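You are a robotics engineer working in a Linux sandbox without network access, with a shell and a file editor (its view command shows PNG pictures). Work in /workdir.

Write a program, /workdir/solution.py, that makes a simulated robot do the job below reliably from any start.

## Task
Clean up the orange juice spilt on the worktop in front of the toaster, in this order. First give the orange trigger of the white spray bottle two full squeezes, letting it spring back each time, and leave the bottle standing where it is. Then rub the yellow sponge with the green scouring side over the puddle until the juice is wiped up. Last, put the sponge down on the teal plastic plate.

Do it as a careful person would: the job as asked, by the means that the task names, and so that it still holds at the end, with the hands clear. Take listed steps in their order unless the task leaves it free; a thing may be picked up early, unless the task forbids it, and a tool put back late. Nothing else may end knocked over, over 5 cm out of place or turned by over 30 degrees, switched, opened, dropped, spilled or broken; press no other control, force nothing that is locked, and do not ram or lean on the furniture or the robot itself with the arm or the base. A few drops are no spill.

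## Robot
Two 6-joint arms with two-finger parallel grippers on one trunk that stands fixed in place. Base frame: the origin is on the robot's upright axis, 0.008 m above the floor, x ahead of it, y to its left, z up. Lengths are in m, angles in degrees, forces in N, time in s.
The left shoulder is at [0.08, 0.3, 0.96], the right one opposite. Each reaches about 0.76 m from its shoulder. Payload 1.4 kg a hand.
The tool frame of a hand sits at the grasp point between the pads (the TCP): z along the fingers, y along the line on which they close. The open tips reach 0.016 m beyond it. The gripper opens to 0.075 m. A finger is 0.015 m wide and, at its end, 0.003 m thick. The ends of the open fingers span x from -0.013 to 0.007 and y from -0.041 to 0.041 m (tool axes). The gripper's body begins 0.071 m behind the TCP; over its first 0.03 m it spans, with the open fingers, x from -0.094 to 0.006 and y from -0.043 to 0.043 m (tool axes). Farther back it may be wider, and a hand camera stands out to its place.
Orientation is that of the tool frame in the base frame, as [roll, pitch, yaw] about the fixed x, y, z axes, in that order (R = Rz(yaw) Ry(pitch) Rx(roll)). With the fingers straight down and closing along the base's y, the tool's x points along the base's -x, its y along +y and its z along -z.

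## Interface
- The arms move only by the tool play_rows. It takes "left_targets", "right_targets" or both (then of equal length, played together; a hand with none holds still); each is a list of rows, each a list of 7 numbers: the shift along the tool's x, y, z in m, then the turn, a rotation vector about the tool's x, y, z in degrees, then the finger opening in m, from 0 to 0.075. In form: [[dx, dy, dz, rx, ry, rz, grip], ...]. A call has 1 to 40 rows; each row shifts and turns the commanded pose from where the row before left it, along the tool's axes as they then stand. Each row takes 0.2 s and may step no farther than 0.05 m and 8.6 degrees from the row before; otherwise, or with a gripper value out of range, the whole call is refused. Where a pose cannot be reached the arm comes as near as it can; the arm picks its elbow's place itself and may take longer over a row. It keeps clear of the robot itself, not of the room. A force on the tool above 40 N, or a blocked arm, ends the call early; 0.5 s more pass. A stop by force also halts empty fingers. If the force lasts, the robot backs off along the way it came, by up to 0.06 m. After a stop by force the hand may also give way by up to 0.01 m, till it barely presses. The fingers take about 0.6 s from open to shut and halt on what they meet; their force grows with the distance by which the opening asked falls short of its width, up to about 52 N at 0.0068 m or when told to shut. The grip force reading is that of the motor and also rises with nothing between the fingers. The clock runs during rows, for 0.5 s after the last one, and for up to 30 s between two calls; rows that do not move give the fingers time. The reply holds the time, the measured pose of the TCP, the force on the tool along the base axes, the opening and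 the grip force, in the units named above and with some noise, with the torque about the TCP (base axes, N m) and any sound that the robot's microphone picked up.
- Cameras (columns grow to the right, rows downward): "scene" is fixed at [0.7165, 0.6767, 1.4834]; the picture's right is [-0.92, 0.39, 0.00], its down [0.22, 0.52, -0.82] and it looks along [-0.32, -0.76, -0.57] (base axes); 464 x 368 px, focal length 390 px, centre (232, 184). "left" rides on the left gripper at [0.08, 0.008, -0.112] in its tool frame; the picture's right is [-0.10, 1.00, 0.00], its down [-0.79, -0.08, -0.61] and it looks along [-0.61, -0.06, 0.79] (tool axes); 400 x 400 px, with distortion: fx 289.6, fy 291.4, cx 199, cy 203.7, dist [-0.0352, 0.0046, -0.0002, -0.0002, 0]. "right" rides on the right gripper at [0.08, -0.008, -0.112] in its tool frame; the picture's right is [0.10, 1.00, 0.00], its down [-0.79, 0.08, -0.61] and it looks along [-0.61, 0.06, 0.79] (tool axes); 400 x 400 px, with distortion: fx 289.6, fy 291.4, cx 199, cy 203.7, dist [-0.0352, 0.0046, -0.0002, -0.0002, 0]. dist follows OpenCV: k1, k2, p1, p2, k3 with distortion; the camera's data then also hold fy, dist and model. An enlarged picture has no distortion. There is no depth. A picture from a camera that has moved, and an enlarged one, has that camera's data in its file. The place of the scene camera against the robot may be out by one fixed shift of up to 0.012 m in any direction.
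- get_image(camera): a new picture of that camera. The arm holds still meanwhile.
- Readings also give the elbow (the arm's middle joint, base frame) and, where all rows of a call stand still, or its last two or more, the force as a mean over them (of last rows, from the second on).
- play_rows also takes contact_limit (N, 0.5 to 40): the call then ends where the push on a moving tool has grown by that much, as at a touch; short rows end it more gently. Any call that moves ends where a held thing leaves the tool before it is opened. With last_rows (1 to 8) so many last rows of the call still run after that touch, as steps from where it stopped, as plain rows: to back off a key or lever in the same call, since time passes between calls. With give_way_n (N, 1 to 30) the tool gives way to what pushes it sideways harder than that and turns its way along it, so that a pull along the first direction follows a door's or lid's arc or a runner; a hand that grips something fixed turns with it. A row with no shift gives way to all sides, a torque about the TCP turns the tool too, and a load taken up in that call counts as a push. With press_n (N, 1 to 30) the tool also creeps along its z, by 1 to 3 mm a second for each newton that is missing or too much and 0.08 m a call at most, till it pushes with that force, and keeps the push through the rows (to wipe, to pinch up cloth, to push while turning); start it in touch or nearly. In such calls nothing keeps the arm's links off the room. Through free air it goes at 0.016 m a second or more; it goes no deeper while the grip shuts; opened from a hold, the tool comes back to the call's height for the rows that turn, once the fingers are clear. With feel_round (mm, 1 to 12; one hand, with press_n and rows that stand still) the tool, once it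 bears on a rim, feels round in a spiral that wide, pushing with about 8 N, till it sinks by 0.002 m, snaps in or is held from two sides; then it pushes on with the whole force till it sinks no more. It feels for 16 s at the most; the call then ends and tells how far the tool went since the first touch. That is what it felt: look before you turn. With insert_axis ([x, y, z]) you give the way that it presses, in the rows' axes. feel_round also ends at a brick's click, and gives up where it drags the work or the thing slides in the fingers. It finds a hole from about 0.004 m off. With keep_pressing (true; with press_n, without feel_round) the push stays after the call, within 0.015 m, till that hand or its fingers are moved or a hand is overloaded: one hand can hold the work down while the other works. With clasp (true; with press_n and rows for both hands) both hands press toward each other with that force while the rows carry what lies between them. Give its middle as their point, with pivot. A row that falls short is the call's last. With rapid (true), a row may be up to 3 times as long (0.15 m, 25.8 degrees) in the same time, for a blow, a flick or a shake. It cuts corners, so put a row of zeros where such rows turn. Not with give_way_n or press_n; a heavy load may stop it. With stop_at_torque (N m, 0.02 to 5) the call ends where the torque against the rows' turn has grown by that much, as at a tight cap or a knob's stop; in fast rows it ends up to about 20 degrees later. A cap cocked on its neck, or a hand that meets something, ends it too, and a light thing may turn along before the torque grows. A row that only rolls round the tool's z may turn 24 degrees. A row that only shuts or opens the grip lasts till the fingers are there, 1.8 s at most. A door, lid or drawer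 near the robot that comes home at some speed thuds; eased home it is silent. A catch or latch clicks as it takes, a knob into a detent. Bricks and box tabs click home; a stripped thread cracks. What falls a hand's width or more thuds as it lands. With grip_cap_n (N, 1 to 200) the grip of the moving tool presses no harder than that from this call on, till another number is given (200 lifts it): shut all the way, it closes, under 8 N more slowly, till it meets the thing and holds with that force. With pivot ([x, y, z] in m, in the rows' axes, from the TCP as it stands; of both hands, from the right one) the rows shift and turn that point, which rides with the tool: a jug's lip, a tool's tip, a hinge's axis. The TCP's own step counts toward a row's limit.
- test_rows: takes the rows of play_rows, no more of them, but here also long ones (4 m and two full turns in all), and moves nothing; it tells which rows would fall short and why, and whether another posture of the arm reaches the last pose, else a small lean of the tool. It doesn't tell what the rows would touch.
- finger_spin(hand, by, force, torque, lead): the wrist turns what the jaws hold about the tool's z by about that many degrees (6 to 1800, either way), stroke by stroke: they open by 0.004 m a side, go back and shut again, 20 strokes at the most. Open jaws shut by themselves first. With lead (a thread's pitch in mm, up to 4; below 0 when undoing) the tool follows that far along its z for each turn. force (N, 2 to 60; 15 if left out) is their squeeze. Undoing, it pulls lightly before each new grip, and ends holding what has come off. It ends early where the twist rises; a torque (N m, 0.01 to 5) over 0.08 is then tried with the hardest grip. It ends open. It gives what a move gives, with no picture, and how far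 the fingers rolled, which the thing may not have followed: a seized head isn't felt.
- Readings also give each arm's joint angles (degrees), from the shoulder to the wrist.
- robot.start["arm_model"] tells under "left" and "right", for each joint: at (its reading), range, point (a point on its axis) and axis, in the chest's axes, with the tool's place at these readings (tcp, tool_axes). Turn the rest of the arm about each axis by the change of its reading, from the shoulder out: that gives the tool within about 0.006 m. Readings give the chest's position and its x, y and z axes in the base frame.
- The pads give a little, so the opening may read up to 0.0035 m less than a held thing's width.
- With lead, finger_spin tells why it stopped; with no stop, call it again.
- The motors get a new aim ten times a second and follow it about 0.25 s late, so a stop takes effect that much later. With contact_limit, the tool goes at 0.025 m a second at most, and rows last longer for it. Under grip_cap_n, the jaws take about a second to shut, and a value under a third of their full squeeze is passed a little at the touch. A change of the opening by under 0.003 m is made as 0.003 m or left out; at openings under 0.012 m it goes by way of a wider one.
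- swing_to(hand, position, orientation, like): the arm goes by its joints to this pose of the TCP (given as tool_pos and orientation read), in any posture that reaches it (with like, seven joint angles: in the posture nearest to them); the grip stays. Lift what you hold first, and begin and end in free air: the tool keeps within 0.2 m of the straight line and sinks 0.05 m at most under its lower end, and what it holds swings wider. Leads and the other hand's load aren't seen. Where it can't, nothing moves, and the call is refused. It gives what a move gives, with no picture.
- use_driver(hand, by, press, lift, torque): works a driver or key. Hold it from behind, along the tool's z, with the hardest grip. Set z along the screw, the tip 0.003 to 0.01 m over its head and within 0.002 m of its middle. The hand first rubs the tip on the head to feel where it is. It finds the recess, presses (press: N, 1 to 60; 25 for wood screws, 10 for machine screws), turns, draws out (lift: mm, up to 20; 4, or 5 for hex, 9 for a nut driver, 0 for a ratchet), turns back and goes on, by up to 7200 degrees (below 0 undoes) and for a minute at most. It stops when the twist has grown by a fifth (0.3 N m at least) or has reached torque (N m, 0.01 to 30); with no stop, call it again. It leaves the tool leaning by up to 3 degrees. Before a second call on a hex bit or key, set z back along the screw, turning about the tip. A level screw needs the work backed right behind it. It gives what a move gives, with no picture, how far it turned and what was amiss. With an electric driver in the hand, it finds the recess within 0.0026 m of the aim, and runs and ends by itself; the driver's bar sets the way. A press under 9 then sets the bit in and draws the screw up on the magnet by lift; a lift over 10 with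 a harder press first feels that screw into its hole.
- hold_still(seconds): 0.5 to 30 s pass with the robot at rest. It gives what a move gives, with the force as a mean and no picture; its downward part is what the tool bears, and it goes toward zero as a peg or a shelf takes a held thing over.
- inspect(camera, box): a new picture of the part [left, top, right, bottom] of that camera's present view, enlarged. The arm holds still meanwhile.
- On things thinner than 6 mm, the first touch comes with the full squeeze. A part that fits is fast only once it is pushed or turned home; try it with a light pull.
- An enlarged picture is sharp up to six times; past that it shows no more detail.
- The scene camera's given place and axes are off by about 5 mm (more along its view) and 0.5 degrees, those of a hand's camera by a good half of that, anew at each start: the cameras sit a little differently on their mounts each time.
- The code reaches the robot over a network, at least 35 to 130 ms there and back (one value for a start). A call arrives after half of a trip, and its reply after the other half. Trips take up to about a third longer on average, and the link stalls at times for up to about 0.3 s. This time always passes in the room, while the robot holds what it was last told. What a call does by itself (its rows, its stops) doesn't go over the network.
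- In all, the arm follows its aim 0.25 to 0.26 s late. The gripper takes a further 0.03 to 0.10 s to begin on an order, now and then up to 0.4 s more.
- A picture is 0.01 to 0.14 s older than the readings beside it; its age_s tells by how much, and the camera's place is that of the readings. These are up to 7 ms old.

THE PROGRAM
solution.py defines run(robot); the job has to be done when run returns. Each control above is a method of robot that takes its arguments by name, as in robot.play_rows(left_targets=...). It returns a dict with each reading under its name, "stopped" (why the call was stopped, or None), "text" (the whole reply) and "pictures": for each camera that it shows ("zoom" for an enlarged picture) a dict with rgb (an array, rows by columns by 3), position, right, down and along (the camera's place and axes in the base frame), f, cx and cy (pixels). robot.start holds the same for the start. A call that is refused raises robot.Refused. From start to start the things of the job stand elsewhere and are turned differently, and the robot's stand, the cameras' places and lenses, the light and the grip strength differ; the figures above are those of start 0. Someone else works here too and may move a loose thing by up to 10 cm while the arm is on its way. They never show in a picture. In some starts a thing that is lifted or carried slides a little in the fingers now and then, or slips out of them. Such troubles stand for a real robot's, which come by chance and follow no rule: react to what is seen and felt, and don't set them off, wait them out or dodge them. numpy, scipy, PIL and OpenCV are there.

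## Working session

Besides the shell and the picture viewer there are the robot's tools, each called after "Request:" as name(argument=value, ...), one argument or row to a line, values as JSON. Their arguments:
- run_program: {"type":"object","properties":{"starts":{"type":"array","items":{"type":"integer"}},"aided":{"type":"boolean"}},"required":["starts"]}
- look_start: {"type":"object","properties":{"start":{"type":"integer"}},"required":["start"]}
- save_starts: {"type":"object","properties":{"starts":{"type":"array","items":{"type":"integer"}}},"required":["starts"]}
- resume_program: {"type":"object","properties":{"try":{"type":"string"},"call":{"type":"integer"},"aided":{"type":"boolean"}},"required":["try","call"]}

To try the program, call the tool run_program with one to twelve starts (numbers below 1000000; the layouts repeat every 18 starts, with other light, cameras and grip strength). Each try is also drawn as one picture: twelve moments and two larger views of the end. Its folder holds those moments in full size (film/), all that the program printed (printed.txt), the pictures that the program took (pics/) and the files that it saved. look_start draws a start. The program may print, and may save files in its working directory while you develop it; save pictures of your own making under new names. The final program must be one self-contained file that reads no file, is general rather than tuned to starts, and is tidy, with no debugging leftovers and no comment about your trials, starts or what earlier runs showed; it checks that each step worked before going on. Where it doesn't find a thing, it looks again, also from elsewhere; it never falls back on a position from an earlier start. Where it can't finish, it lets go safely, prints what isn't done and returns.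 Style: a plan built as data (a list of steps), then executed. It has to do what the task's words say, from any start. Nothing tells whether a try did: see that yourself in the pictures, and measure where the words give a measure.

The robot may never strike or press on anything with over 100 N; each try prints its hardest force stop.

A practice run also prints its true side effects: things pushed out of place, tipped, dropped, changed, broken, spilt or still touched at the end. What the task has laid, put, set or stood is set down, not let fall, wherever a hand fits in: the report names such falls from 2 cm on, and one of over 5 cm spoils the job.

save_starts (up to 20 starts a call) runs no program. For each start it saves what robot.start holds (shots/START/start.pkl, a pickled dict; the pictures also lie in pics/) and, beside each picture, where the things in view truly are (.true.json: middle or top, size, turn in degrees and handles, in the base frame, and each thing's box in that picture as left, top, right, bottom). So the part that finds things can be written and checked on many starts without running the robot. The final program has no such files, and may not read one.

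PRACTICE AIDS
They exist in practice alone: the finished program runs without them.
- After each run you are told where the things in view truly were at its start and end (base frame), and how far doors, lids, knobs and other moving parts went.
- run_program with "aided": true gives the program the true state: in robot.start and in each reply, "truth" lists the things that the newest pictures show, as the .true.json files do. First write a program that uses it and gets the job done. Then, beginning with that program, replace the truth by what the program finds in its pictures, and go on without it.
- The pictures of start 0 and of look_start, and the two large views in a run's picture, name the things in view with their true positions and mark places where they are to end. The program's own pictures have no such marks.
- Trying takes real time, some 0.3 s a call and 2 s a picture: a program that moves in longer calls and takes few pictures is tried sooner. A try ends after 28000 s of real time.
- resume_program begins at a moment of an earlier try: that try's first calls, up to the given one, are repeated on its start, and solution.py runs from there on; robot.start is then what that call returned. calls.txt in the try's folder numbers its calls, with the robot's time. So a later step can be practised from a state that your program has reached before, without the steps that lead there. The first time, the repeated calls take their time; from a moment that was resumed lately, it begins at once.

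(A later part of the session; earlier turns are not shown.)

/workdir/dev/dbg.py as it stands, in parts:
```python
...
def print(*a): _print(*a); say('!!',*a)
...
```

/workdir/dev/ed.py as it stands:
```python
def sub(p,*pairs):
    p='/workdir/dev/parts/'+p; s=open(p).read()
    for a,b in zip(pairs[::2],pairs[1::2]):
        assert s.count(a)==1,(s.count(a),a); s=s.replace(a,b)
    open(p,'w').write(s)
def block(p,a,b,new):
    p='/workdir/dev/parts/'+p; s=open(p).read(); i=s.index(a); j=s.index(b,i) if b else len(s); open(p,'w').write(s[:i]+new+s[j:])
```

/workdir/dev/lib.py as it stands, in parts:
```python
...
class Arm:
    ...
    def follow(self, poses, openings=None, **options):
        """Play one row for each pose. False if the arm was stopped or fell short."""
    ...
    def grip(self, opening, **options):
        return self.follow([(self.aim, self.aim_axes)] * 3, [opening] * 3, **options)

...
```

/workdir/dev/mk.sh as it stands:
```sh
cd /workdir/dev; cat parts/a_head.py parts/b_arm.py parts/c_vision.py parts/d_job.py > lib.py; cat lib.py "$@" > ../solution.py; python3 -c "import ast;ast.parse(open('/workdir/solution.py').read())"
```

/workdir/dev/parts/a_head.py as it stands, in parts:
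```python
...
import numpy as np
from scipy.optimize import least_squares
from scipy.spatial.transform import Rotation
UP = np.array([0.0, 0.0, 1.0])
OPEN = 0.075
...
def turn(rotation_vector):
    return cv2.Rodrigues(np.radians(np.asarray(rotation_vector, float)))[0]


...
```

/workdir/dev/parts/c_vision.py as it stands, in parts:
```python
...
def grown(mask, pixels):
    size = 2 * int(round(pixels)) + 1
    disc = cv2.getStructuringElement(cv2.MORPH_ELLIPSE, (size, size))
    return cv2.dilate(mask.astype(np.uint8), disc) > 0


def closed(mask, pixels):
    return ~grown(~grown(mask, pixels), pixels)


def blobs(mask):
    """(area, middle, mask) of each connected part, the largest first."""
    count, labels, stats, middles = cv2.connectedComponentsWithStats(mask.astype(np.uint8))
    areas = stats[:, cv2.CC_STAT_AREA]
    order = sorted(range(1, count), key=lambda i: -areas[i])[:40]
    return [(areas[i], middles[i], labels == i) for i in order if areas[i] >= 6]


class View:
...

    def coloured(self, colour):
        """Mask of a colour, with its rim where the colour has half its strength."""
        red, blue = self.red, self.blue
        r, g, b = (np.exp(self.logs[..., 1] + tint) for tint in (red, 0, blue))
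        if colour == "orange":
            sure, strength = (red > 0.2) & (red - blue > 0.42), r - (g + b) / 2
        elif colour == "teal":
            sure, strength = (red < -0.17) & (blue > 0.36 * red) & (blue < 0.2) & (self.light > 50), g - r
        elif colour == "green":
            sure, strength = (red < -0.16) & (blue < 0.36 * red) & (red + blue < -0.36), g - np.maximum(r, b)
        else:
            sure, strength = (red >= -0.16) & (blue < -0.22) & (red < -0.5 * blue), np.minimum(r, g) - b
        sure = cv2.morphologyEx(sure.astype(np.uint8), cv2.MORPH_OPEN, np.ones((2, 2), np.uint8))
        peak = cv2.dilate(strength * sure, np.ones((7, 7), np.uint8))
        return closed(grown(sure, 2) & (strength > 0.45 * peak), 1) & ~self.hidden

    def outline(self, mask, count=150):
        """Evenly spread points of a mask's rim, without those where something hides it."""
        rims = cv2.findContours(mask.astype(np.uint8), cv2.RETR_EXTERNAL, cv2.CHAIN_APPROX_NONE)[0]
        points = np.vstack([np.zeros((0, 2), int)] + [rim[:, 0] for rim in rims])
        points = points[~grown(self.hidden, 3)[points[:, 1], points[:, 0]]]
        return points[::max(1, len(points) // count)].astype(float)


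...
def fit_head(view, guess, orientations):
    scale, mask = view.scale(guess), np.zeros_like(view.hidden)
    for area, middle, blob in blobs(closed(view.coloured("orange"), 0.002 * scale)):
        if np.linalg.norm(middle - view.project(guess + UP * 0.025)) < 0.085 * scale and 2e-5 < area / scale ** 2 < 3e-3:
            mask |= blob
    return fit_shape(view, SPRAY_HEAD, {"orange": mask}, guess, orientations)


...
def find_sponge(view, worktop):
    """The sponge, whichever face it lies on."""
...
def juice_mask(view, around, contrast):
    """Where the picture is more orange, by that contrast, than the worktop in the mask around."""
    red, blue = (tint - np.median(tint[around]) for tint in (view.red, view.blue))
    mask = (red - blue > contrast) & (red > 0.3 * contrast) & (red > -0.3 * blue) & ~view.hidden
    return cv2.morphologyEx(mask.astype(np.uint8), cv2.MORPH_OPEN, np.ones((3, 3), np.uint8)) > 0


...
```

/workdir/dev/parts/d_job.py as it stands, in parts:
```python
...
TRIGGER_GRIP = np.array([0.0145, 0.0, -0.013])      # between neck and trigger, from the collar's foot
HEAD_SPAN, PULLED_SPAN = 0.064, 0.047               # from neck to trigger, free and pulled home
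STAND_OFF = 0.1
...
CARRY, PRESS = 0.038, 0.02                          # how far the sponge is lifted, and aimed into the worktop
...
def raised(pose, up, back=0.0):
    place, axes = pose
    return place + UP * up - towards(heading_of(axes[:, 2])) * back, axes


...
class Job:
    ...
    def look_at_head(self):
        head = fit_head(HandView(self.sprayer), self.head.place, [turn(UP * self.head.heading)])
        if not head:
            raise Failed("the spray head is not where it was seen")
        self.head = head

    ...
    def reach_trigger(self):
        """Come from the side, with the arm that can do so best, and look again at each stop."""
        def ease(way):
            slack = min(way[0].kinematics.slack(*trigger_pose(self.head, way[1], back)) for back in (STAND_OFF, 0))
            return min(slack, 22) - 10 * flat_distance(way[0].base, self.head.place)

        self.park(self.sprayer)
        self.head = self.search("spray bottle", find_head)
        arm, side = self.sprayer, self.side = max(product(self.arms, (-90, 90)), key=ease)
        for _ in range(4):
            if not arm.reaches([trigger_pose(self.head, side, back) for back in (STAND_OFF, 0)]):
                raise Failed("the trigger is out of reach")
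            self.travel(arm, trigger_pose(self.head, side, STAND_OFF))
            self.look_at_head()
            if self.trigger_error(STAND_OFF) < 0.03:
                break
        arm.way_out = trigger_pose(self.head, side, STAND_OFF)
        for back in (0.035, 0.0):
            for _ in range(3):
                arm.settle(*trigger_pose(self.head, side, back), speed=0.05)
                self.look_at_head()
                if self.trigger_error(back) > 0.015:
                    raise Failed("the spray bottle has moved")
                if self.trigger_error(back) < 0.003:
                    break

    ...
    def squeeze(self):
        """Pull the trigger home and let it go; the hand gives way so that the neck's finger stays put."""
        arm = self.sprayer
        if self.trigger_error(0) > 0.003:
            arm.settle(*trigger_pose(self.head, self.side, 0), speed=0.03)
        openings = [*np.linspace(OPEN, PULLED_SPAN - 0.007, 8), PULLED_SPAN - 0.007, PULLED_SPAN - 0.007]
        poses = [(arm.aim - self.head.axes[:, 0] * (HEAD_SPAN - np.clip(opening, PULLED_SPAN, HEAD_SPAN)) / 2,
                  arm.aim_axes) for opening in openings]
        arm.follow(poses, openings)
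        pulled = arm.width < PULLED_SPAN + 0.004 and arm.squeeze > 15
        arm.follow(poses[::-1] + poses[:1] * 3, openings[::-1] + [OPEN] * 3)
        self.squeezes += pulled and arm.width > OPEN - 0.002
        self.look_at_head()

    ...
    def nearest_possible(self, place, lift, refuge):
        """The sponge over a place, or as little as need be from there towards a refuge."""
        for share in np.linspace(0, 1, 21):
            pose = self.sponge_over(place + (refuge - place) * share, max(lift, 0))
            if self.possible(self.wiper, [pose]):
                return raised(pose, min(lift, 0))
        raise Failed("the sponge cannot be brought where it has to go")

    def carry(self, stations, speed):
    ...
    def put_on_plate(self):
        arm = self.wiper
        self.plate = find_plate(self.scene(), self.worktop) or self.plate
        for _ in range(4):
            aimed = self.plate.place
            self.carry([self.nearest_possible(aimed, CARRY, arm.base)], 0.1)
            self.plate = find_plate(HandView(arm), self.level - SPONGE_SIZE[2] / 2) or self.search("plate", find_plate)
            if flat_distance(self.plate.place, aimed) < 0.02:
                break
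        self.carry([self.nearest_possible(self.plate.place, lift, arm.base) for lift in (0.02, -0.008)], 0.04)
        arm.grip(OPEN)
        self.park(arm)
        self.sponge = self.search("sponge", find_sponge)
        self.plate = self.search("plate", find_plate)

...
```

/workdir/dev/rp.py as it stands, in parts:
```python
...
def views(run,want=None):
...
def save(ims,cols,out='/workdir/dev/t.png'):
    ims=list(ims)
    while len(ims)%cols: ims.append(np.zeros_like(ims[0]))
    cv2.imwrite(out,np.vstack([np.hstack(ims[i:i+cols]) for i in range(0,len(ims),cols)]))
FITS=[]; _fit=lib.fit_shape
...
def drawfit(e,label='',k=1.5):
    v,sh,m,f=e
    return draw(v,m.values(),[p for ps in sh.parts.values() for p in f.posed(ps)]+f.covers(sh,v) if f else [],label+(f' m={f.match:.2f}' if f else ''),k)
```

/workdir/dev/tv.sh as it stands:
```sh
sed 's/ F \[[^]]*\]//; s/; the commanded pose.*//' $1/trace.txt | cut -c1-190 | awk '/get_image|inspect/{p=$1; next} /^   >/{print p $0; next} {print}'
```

View /workdir/dev/t.png

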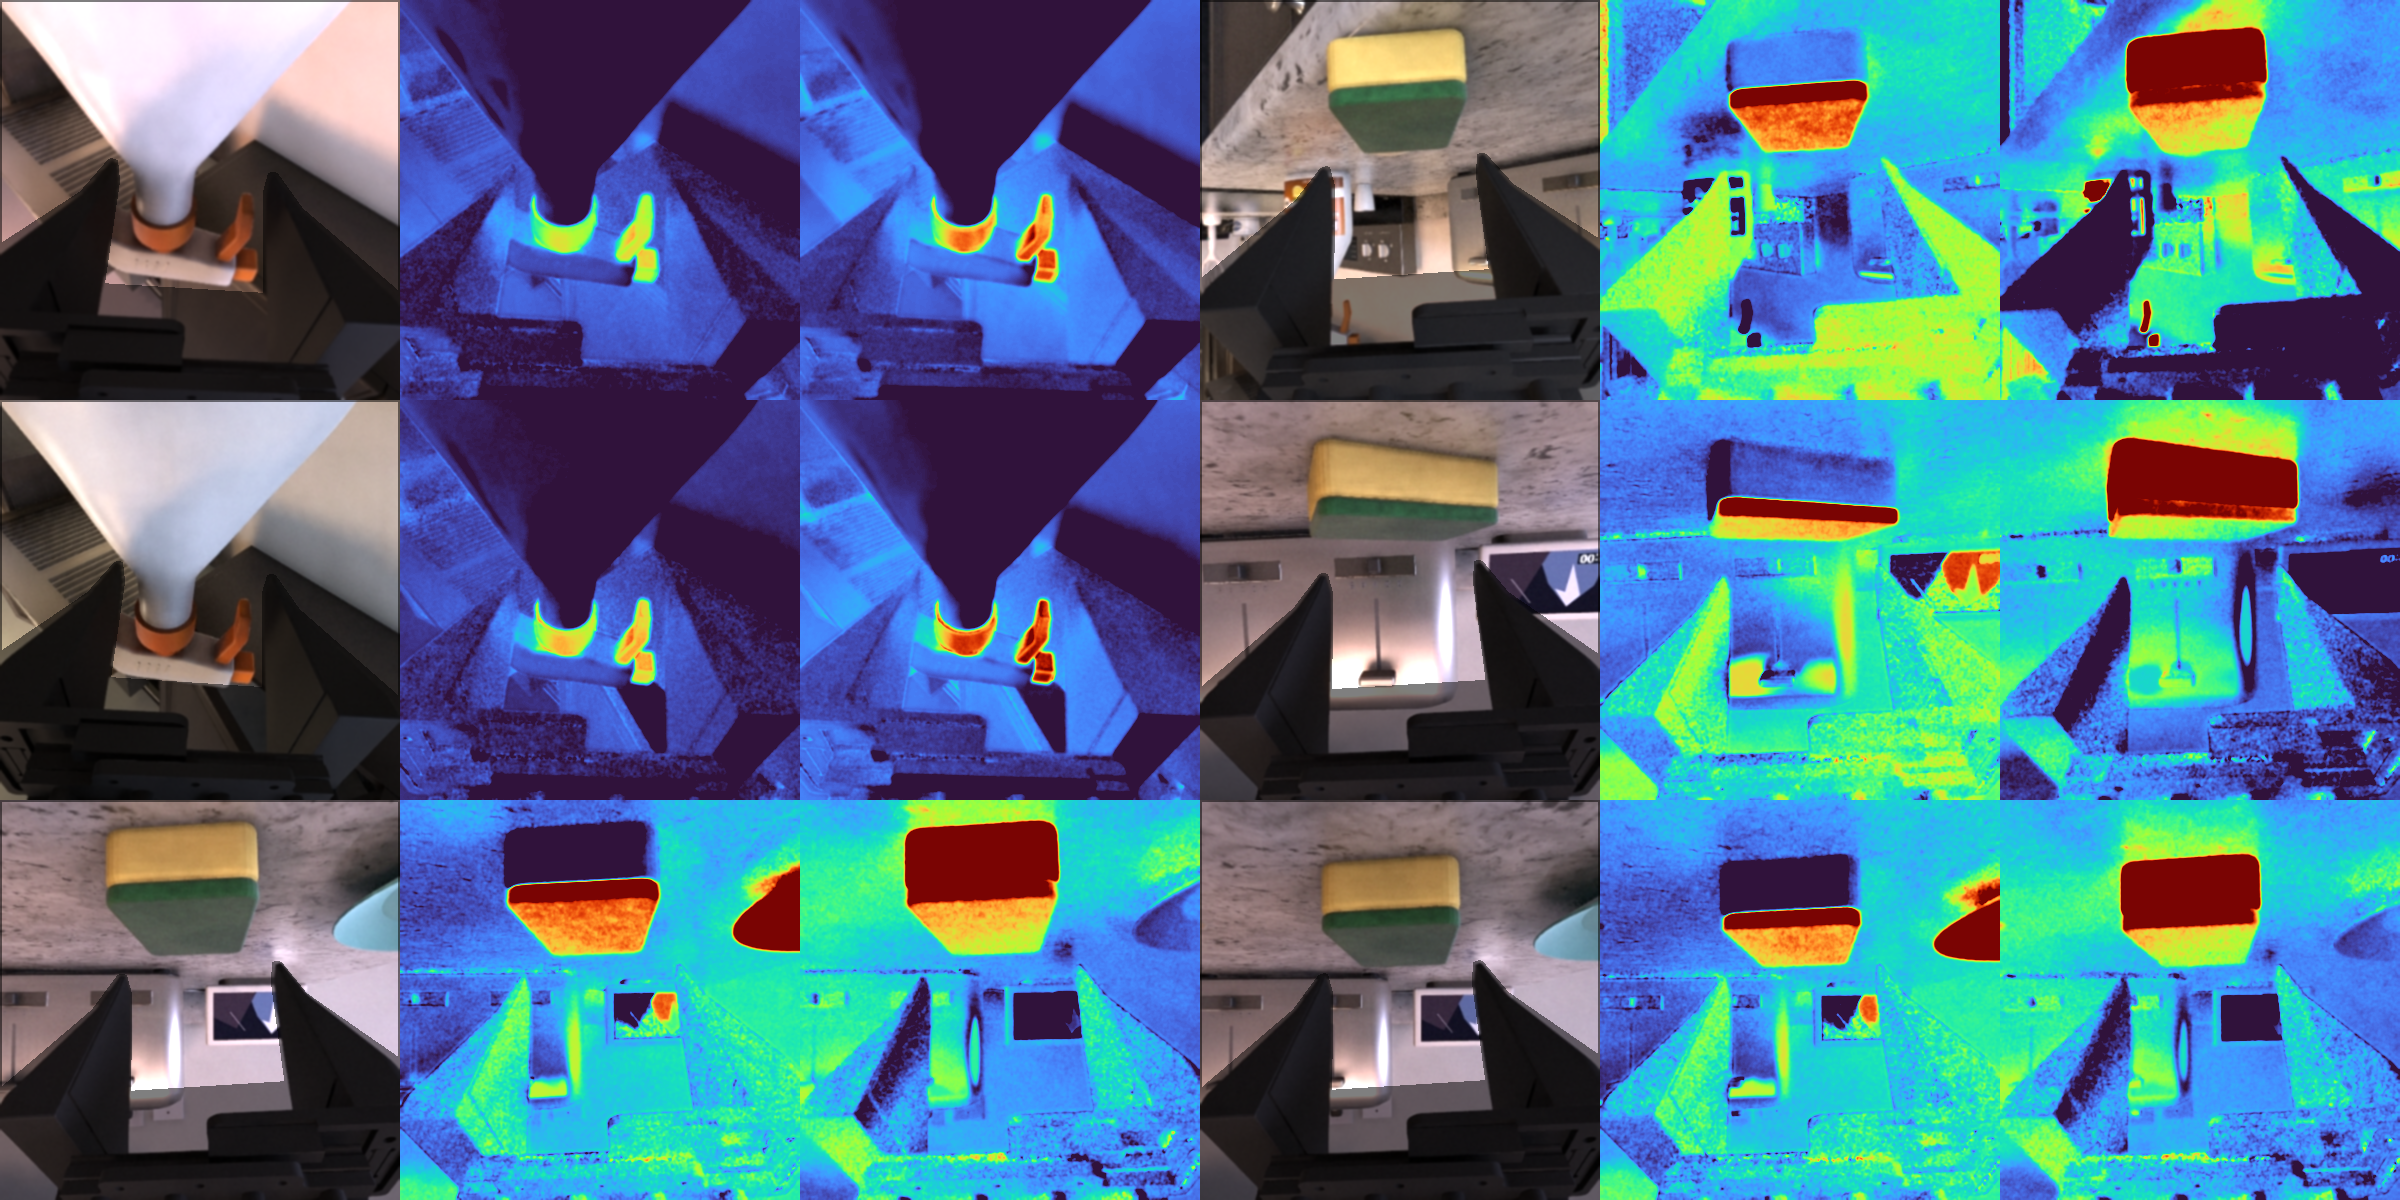

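```bash
cd /workdir/dev; python3 - <<'EOF'
from ed import *
block('c_vision.py','    def coloured','    def outline','''    def coloured(self, colour):
        """Mask of a colour, with its rim where the colour has half its strength."""
        red, blue = self.red, self.blue
        r, g, b = (np.exp(self.logs[..., 1] + tint) for tint in (red, 0, blue))
        if colour == "orange":
            sure, strength = (red > 0.2) & (red - blue > 0.42) & (red > 0.55 * peak(red, 12)), r - (g + b) / 2
        elif colour == "teal":
            sure, strength = (red < -0.17) & (blue > 0.36 * red) & (blue < 0.2) & (self.light > 50), g - r
        elif colour == "green":
            pale = opened((red < -0.1) & (blue < 0.36 * red) & (blue > 3.5 * red), 3)
            labels = cv2.connectedComponents(pale.astype(np.uint8))[1]
            sure, strength = np.isin(labels, labels[pale & (red < -0.17) & (blue < -0.17)]), g - np.maximum(r, b)
        else:
            sure, strength = (red >= -0.2) & (blue < -0.22) & (red < -0.5 * blue), np.minimum(r, g) - b
        sure = opened(sure, 2)
        rim = grown(sure, 2) & (strength > 0.47 * peak(strength * sure, 4))
        return closed(rim | ~grown(~sure, 4), 1) & ~self.hidden

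''')
sub('c_vision.py','def blobs','''def opened(mask, pixels):
    square = np.ones((pixels, pixels), bool)
    return binary_opening(mask, square)


def peak(values, pixels):
    return cv2.dilate(values, np.ones((2 * pixels + 1,) * 2, np.uint8))


def blobs''','''    mask = (red - blue > contrast) & (red > 0.3 * contrast) & (red > -0.3 * blue) & ~view.hidden
    return cv2.morphologyEx(mask.astype(np.uint8), cv2.MORPH_OPEN, np.ones((3, 3), np.uint8)) > 0
''','''    return opened((red - blue > contrast) & (red > 0.3 * contrast) & (red > -0.3 * blue) & ~view.hidden, 3)
''')
sub('a_head.py','from scipy.opt','from scipy.ndimage import binary_opening\nfrom scipy.opt')
block('d_job.py','        openings = [*np.linspace','        self.look_at_head()\n\n    def leave','''        poses = [(arm.aim - self.head.axes[:, 0] * 0.008 * share, arm.aim_axes) for share in (0, 0.25, 0.75, 1)]
        if not arm.follow(poses[1:] + poses[-1:] * 2, [PULLED[0] - 0.006] * 5, grip_cap_n=38):
            arm.grip(PULLED[0] - 0.006)
        pulled = PULLED[0] < arm.width < PULLED[1] and arm.squeeze > 15
        if not arm.follow(poses[-2::-1] + poses[:1] * 3, [OPEN] * 6):
            arm.grip(OPEN)
        self.squeezes += pulled and arm.width > OPEN - 0.002
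''')
sub('d_job.py','HEAD_SPAN, PULLED_SPAN = 0.064, 0.047               # from neck to trigger, free and pulled home','PULLED = (0.036, 0.05)                              # finger openings with the trigger pulled home',
'''        self.carry([self.nearest_possible(self.plate.place, lift, arm.base) for lift in (0.02, -0.008)], 0.04)
''','''        above = self.nearest_possible(self.plate.place, CARRY, arm.base)
        self.carry([above, raised(above, -CARRY - 0.006)], 0.04)
''',"speed=0.05)\n                self.look","speed=0.05, within=0.002, tries=6)\n                self.look",
"0), speed=0.03)","0), speed=0.03, within=0.002, tries=5)")
EOF
sed -i 's/s\/; the commanded pose.\*\/\//s\/; the commanded pose is now the measured one\/\/; s\/stopped in row\/STOP\//' tv.sh; sh mk.sh dbg.py; cat > q2.py <<'EOF'
from rp import *
ims=[]
for run,hs,ss,g,yaw in(('013_start0',[25,53],[66,72],[.5326,-.3147,1.1046],46),('013_start9',[24],[67,73,82,85],[.5653,-.2881,1.1255],44),('013_start17',[14],[43,76],[.5178,-.2048,1.128],44)):
    for i,v in views(run,hs+ss):
        FITS.clear(); v.enlarged=lambda *a:v
        if i in hs: fit_head(v,np.array(g),[turn(UP*yaw)])
        else: find_sponge(v,.905)
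        ims.append(drawfit(FITS[0],f'{run} {i}',1.25)); print(run,i,FITS[0][3].place)
save(ims,4)
EOF
python3 q2.py
```

```text
013_start0 25 [ 0.5324 -0.3146  1.1058]
013_start0 53 [ 0.5366 -0.3096  1.1066]
013_start0 66 [0.4498 0.0136 0.9301]
013_start0 72 [ 0.4301 -0.007   0.9223]
013_start9 24 [ 0.5657 -0.2874  1.128 ]
013_start9 67 [0.6644 0.0763 0.9491]
013_start9 73 [0.6777 0.0555 0.9275]
013_start9 82 [0.5582 0.107  0.9244]
013_start9 85 [0.5582 0.1047 0.9262]
013_start17 14 [ 0.5208 -0.2094  1.1246]
013_start17 43 [0.5341 0.1389 0.9597]
013_start17 76 [0.432  0.3451 0.9666]
```

View /workdir/dev/t.png

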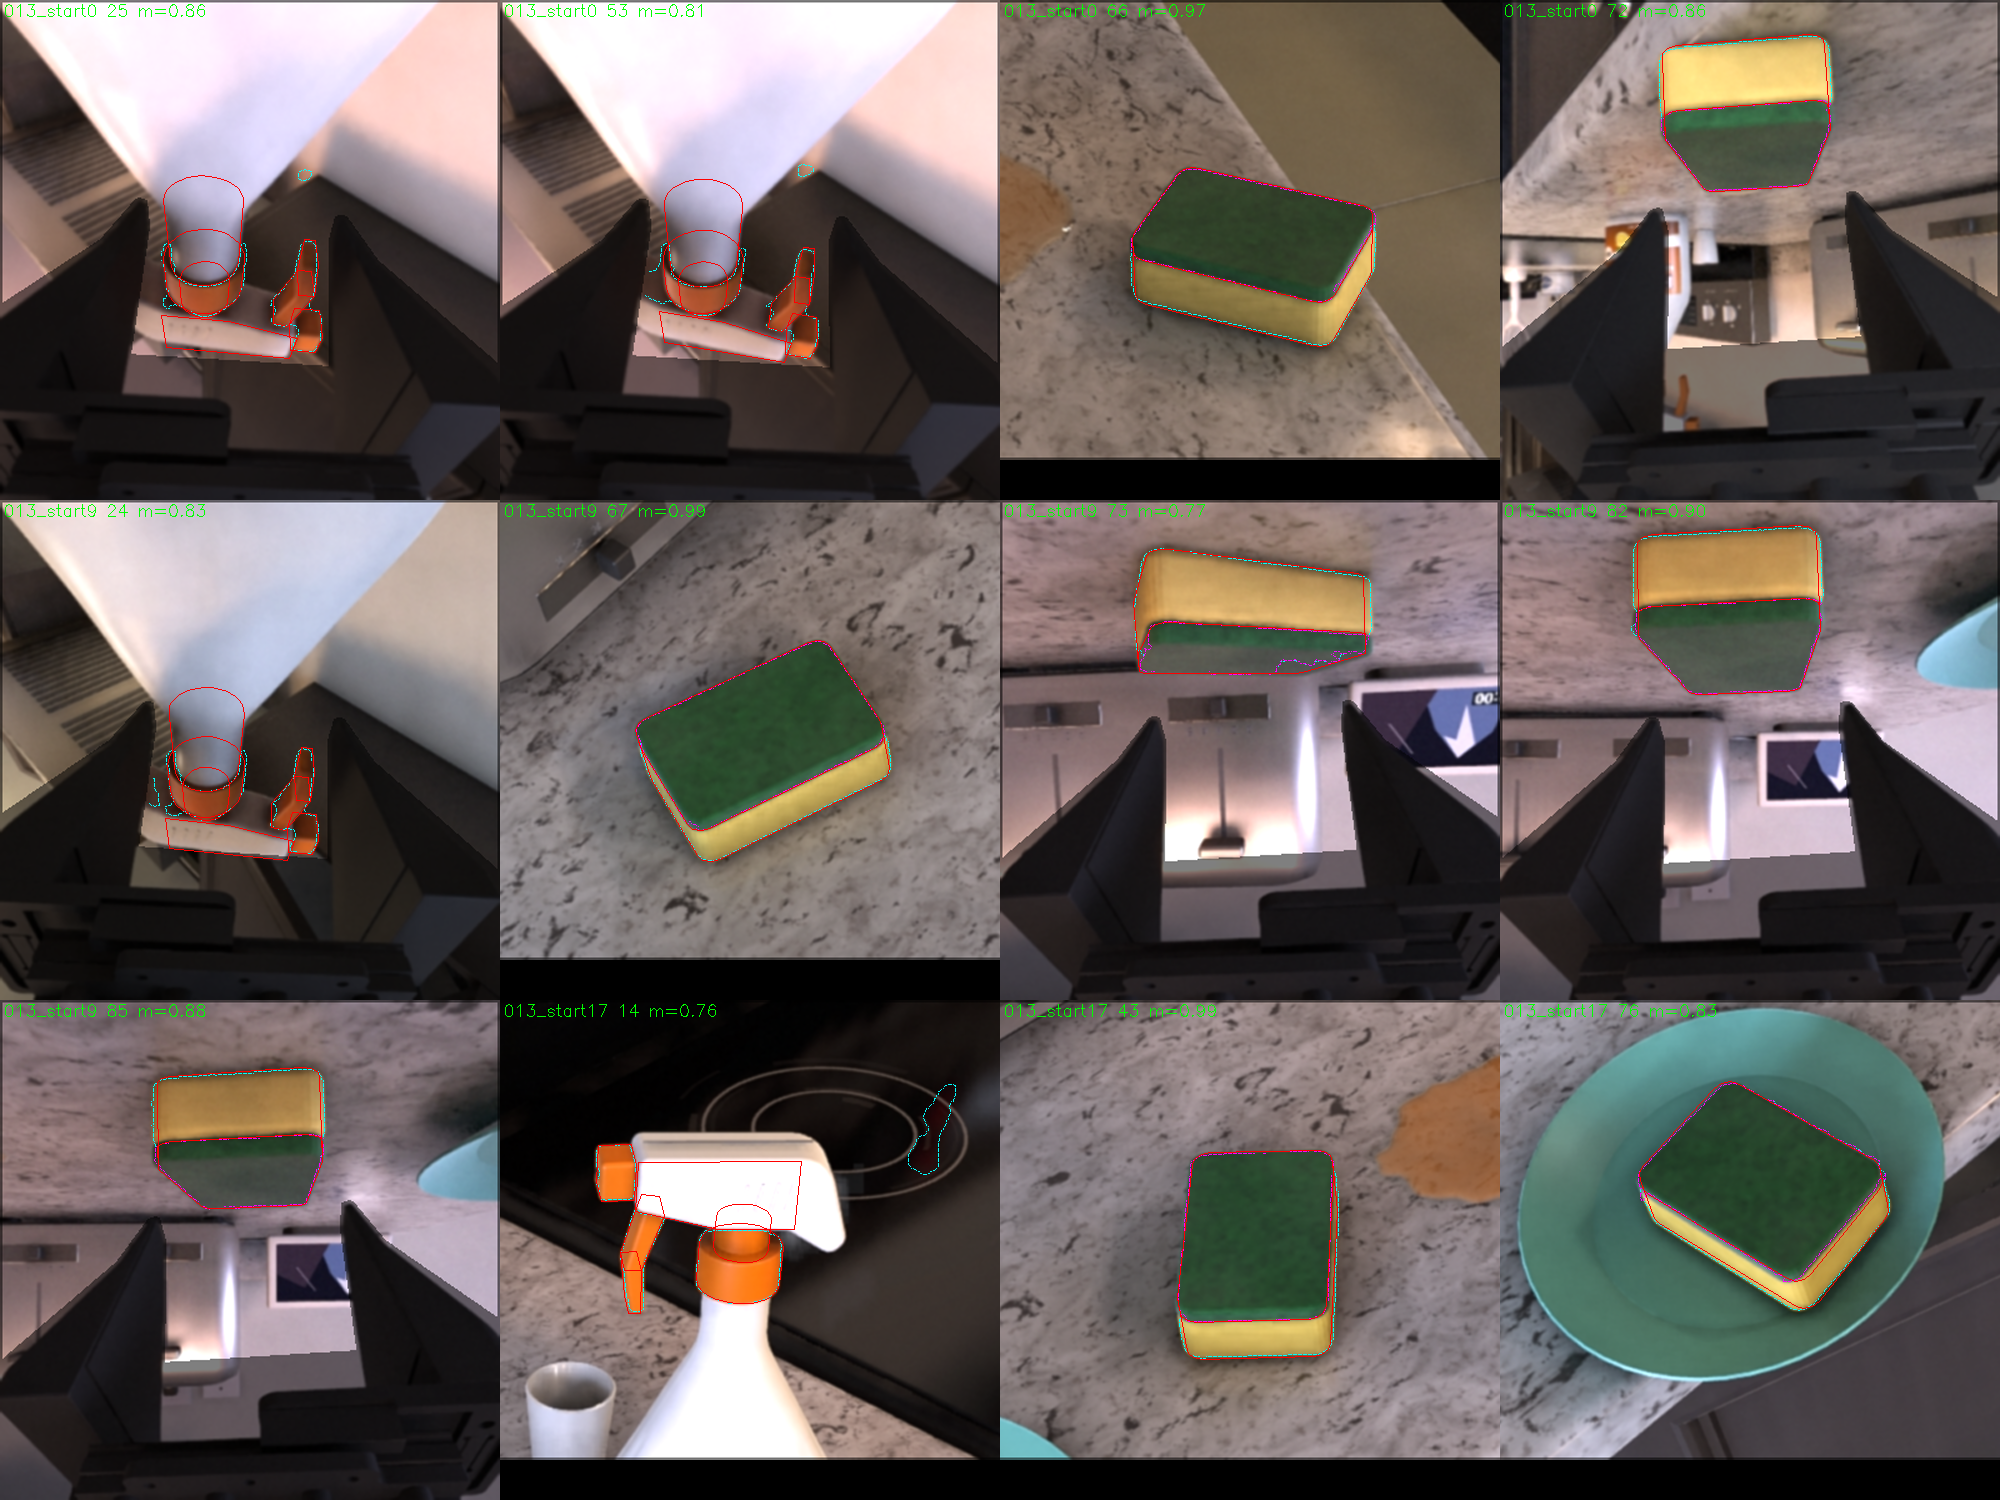

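```bash
cd /workdir/dev && cat mk.sh && wc -l parts/* dbg.py && cat parts/a_head.py parts/b_arm.py
```

```text
cd /workdir/dev; cat parts/a_head.py parts/b_arm.py parts/c_vision.py parts/d_job.py > lib.py; cat lib.py "$@" > ../solution.py; python3 -c "import ast;ast.parse(open('/workdir/solution.py').read())"
   70 parts/a_head.py
  161 parts/b_arm.py
  410 parts/c_vision.py
  461 parts/d_job.py
   48 dbg.py
 1150 total
"""Spray twice, wipe up the juice with the sponge, and put the sponge on the plate.

The scene camera finds the things, the hand cameras guide the last centimetres, and heights
are felt. Lengths are in metres and angles in degrees, in the robot's base frame.
"""
from collections import namedtuple
from contextlib import suppress
from itertools import islice, product

import cv2
import numpy as np
from scipy.ndimage import binary_opening
from scipy.optimize import least_squares
from scipy.spatial.transform import Rotation

UP = np.array([0.0, 0.0, 1.0])
OPEN = 0.075
USUAL_WORKTOP = 0.91                # only where the search for the real height begins
SPONGE_SIZE = np.array([0.09, 0.06, 0.031])
PLATE_RADIUS, PLATE_HEIGHT = 0.095, 0.022
BOTTLE_RADIUS, BOTTLE_HEIGHT = 0.06, 0.27
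COLLAR_FOOT = 0.21                  # height of the bottle's collar over its foot


class Failed(Exception):
    """A step cannot be done."""


# ---------------------------------------------------------------- geometry

def unit(vector):
    return np.asarray(vector, float) / np.linalg.norm(vector)


def towards(heading):
    return np.array([np.cos(np.radians(heading)), np.sin(np.radians(heading)), 0.0])


def heading_of(vector):
    return float(np.degrees(np.arctan2(vector[1], vector[0])))


def wrap(angle, period=360):
    return (angle + period / 2) % period - period / 2


def flat_distance(a, b):
    return np.linalg.norm((np.asarray(a) - b)[..., :2], axis=-1)


def at_height(point, height):
    return np.array([point[0], point[1], height])


def turn(rotation_vector):
    return cv2.Rodrigues(np.radians(np.asarray(rotation_vector, float)))[0]


def turn_between(start, end):
    """Rotation vector from one orientation to another, in the axes of the first."""
    return Rotation.from_matrix(start.T @ end).as_rotvec(degrees=True)


def hand_axes(heading, dip):
    """Tool axes for fingers that point along heading, dip below level and close level."""
    along = towards(heading) * np.cos(np.radians(dip)) - UP * np.sin(np.radians(dip))
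    across = towards(heading + 90)
    return np.column_stack([np.cross(across, along), across, along])


# ---------------------------------------------------------------- arms

HAND_BALLS = np.array([[0.08, 0, -0.112, 0.018], [0.04, 0, -0.112, 0.012],
                       [0, 0.04, 0.005, 0.012], [0, -0.04, 0.005, 0.012],
                       [-0.02, 0.035, -0.035, 0.028], [-0.02, -0.035, -0.035, 0.028],
                       [-0.044, 0.02, -0.085, 0.052], [-0.044, -0.02, -0.085, 0.052],
                       [-0.044, 0, -0.16, 0.06]])


class Kinematics:
    """A swivel, three parallel pitch joints, and a wrist that yaws and rolls."""

    def __init__(self, model, start):
        chest, chest_axes = np.array(start["chest position"]), np.array(start["chest axes"])
        self.at, self.limits = np.array(model["at"]), np.array(model["range"])
        self.points = points = np.array(model["point"]) @ chest_axes + chest
        self.hinges = hinges = np.array(model["axis"]) @ chest_axes
        self.place = np.array(model["tcp"]) @ chest_axes + chest
        self.axes = (np.array(model["tool_axes"]) @ chest_axes).T
        wrist = points[6] + hinges[6] * ((points[5] - points[6]) @ hinges[6])
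        self.wrist = self.axes.T @ (wrist - self.place)
        self.links = np.linalg.norm([points[3] - points[1], points[4] - points[3], wrist - points[4]], axis=1)
        self.shoulder_offset = (points[1] - points[0]) @ np.cross(hinges[1], UP)
        self.senses = np.sign([hinges[0][2], 1, 0, 1, 1, hinges[5] @ np.cross(wrist - points[4], hinges[1]),
                               hinges[6] @ self.axes[:, 2]])
        self.zeros = np.zeros(7)
        self.zeros = self.at - self.joints(self.place, self.axes)
        self.limits[2] = -360, 360
        self.limits[3, 0] = self.zeros[3] + 6

    def chain(self, joints):
        """The joints' places followed by the tool's, and the tool's axes."""
        points, axes = np.vstack([self.points, self.place]), self.axes
        for i in reversed(range(len(joints))):
            swing = turn(self.hinges[i] * (joints[i] - self.at[i]))
            points[i + 1:], axes = points[i] + (points[i + 1:] - points[i]) @ swing.T, swing @ axes
        return points, axes

    def pose(self, joints):
        points, axes = self.chain(joints)
        return points[-1], axes

    def joints(self, place, axes):
        """Joint readings for a pose; too far away, the elbow comes out straight."""
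        upper, fore, hand = self.links
        wrist = place + axes @ self.wrist
        swivel = heading_of(wrist - self.points[0])
        out, side = towards(swivel), towards(swivel + 90)
        link = unit(axes[:, 2] - side * (axes[:, 2] @ side))
        hinge = np.cross(link, side)
        reach = (wrist - link * hand - self.points[0]) @ out - self.shoulder_offset
        rise = (wrist - link * hand - self.points[1]) @ UP
        elbow = np.arccos(np.clip((reach ** 2 + rise ** 2 - upper ** 2 - fore ** 2) / (2 * upper * fore), -1, 1))
        shoulder = np.arctan2(reach, rise) - np.arctan2(fore * np.sin(elbow), upper + fore * np.cos(elbow))
        pitch = wrap(np.arctan2(link @ out, link[2]) - shoulder - elbow, 2 * np.pi)
        yaw = np.arcsin(np.clip(axes[:, 2] @ side, -1, 1))
        roll = np.arctan2(axes[:, 1] @ hinge, -axes[:, 0] @ hinge)
        return self.zeros + self.senses * np.r_[swivel, np.degrees([shoulder, 0, elbow, pitch, yaw, roll])]

    def slack(self, place, axes):
        """Degrees left to the nearest joint limit; below zero where the pose is out of reach."""
        joints = self.joints(place, axes)
        return min((joints - self.limits[:, 0]).min(), (self.limits[:, 1] - joints).min())


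def hand_balls(place, axes):
    """Middles and radii of balls that enclose the camera, fingers, gripper and wrist."""
    return HAND_BALLS[:, :3] @ axes.T + place, HAND_BALLS[:, 3]


class Arm:
    """One arm: its readings, and the pose that it has been told to take."""

    FRICTION_LAG = np.array([0.17, 0.42, 0.0, 0.4, 0.33, 0.22, 0.2])

    def __init__(self, robot, side):
        self.robot, self.side = robot, side
        self.kinematics = Kinematics(robot.start["arm_model"][side], robot.start)
        self.base = self.kinematics.points[0]
        self.read(robot.start)
        self.aim, self.aim_axes, self.opening = self.place, self.axes, OPEN
        self.way_out = None         # the pose by which the hand gets clear of what it is at
        self.mount_votes = None
        self.lag = np.zeros(7)      # how far friction holds each joint behind its aim

    def read(self, reply):
        self.place = np.array(reply[self.side + "_tool_pos"])
        self.axes = Rotation.from_euler("xyz", reply[self.side + "_orientation"], degrees=True).as_matrix()
        self.width = reply[self.side + "_gripper_width"]
        self.squeeze = reply[self.side + "_grasp_force"]
        self.heard_click = "click" in reply["text"]

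    def bearing(self, point):
        return heading_of(point - self.base)

    def balls(self, place, axes):
        """Middles and radii of balls that enclose the whole arm."""
        points = self.kinematics.chain(self.kinematics.joints(place, axes))[0][[0, 3, 4, 5]]
        links = np.linspace(points[:-1], points[1:], 8).reshape(-1, 3)
        middles, radii = hand_balls(place, axes)
        return np.vstack([middles, links, points[1]]), np.r_[radii, np.full(len(links), 0.06), 0.09]

    def reaches(self, poses, slack=1.0):
        return all(self.kinematics.slack(*pose) >= slack for pose in poses)

    def follow(self, poses, openings=None, **options):
        """Play one row for each pose. False if the arm was stopped or fell short."""
        openings = [self.opening] * len(poses) if openings is None else openings
        rows = []
        for (place, axes), opening in zip(poses, openings):
            shift, twist = self.aim_axes.T @ (place - self.aim), turn_between(self.aim_axes, axes)
            rows.append([float(value) for value in (*shift, *twist, opening)])
            change = self.kinematics.joints(place, axes) - self.kinematics.joints(self.aim, self.aim_axes)
            self.lag = np.clip(self.lag + change, -self.FRICTION_LAG, self.FRICTION_LAG)
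            self.aim, self.aim_axes, self.opening = place, axes, opening
        for first in range(0, len(rows), 40):
            reply = self.robot.play_rows(**{self.side + "_targets": rows[first:first + 40]}, **options)
            self.read(reply)
            if reply["stopped"] or "out of reach" in reply["text"]:
                self.aim, self.aim_axes = self.place, self.axes
                return False
        return True

    def line(self, place, axes=None, speed=0.1):
        return straight((self.aim, self.aim_axes), (place, self.aim_axes if axes is None else axes), speed)

    def move(self, place, axes=None, speed=0.1, **options):
        return self.follow(self.line(place, axes, speed), **options)

    def settle(self, place, axes, speed=0.06, within=0.0012, tries=3):
        """Bring the reading to a pose in free air, aiming past it by the joints' lag and sag."""
        joints, limits = self.kinematics.joints, self.kinematics.limits
        for _ in range(tries):
            way = joints(place, axes) - joints(self.place, self.axes)
            lag = np.where(np.abs(way) > 0.1, np.sign(way) * self.FRICTION_LAG, self.lag)
            aim = joints(self.aim, self.aim_axes) + way + lag - self.lag
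            self.move(*self.kinematics.pose(np.clip(aim, limits[:, 0] + 0.6, limits[:, 1] - 0.6)), speed)
            if np.linalg.norm(self.place - place) < within:
                break

    def grip(self, opening, **options):
        return self.follow([(self.aim, self.aim_axes)] * 3, [opening] * 3, **options)

    def arc(self, start, end):
        """Poses that the hand passes when all joints turn evenly."""
        limits = self.kinematics.limits
        first, last = (np.clip(self.kinematics.joints(*pose), limits[:, 0] + 1, limits[:, 1] - 1)
                       for pose in (start, end))
        count = int(np.abs(last - first).max() / 4) + 2
        stations = [start] + [self.kinematics.pose(q) for q in np.linspace(first, last, count)[1:-1]] + [end]
        return [pose for a, b in zip(stations, stations[1:]) for pose in straight(a, b, 0.22)]


def straight(start, end, speed):
    """Poses, one for each row, on the straight way between two poses."""
    twist = turn_between(start[1], end[1])
    count = int(max(np.linalg.norm(end[0] - start[0]) / (0.2 * speed), np.linalg.norm(twist) / 7)) + 1
    return [(start[0] + (end[0] - start[0]) * share, start[1] @ turn(twist * share))
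            for share in np.arange(1, count + 1) / count]
```

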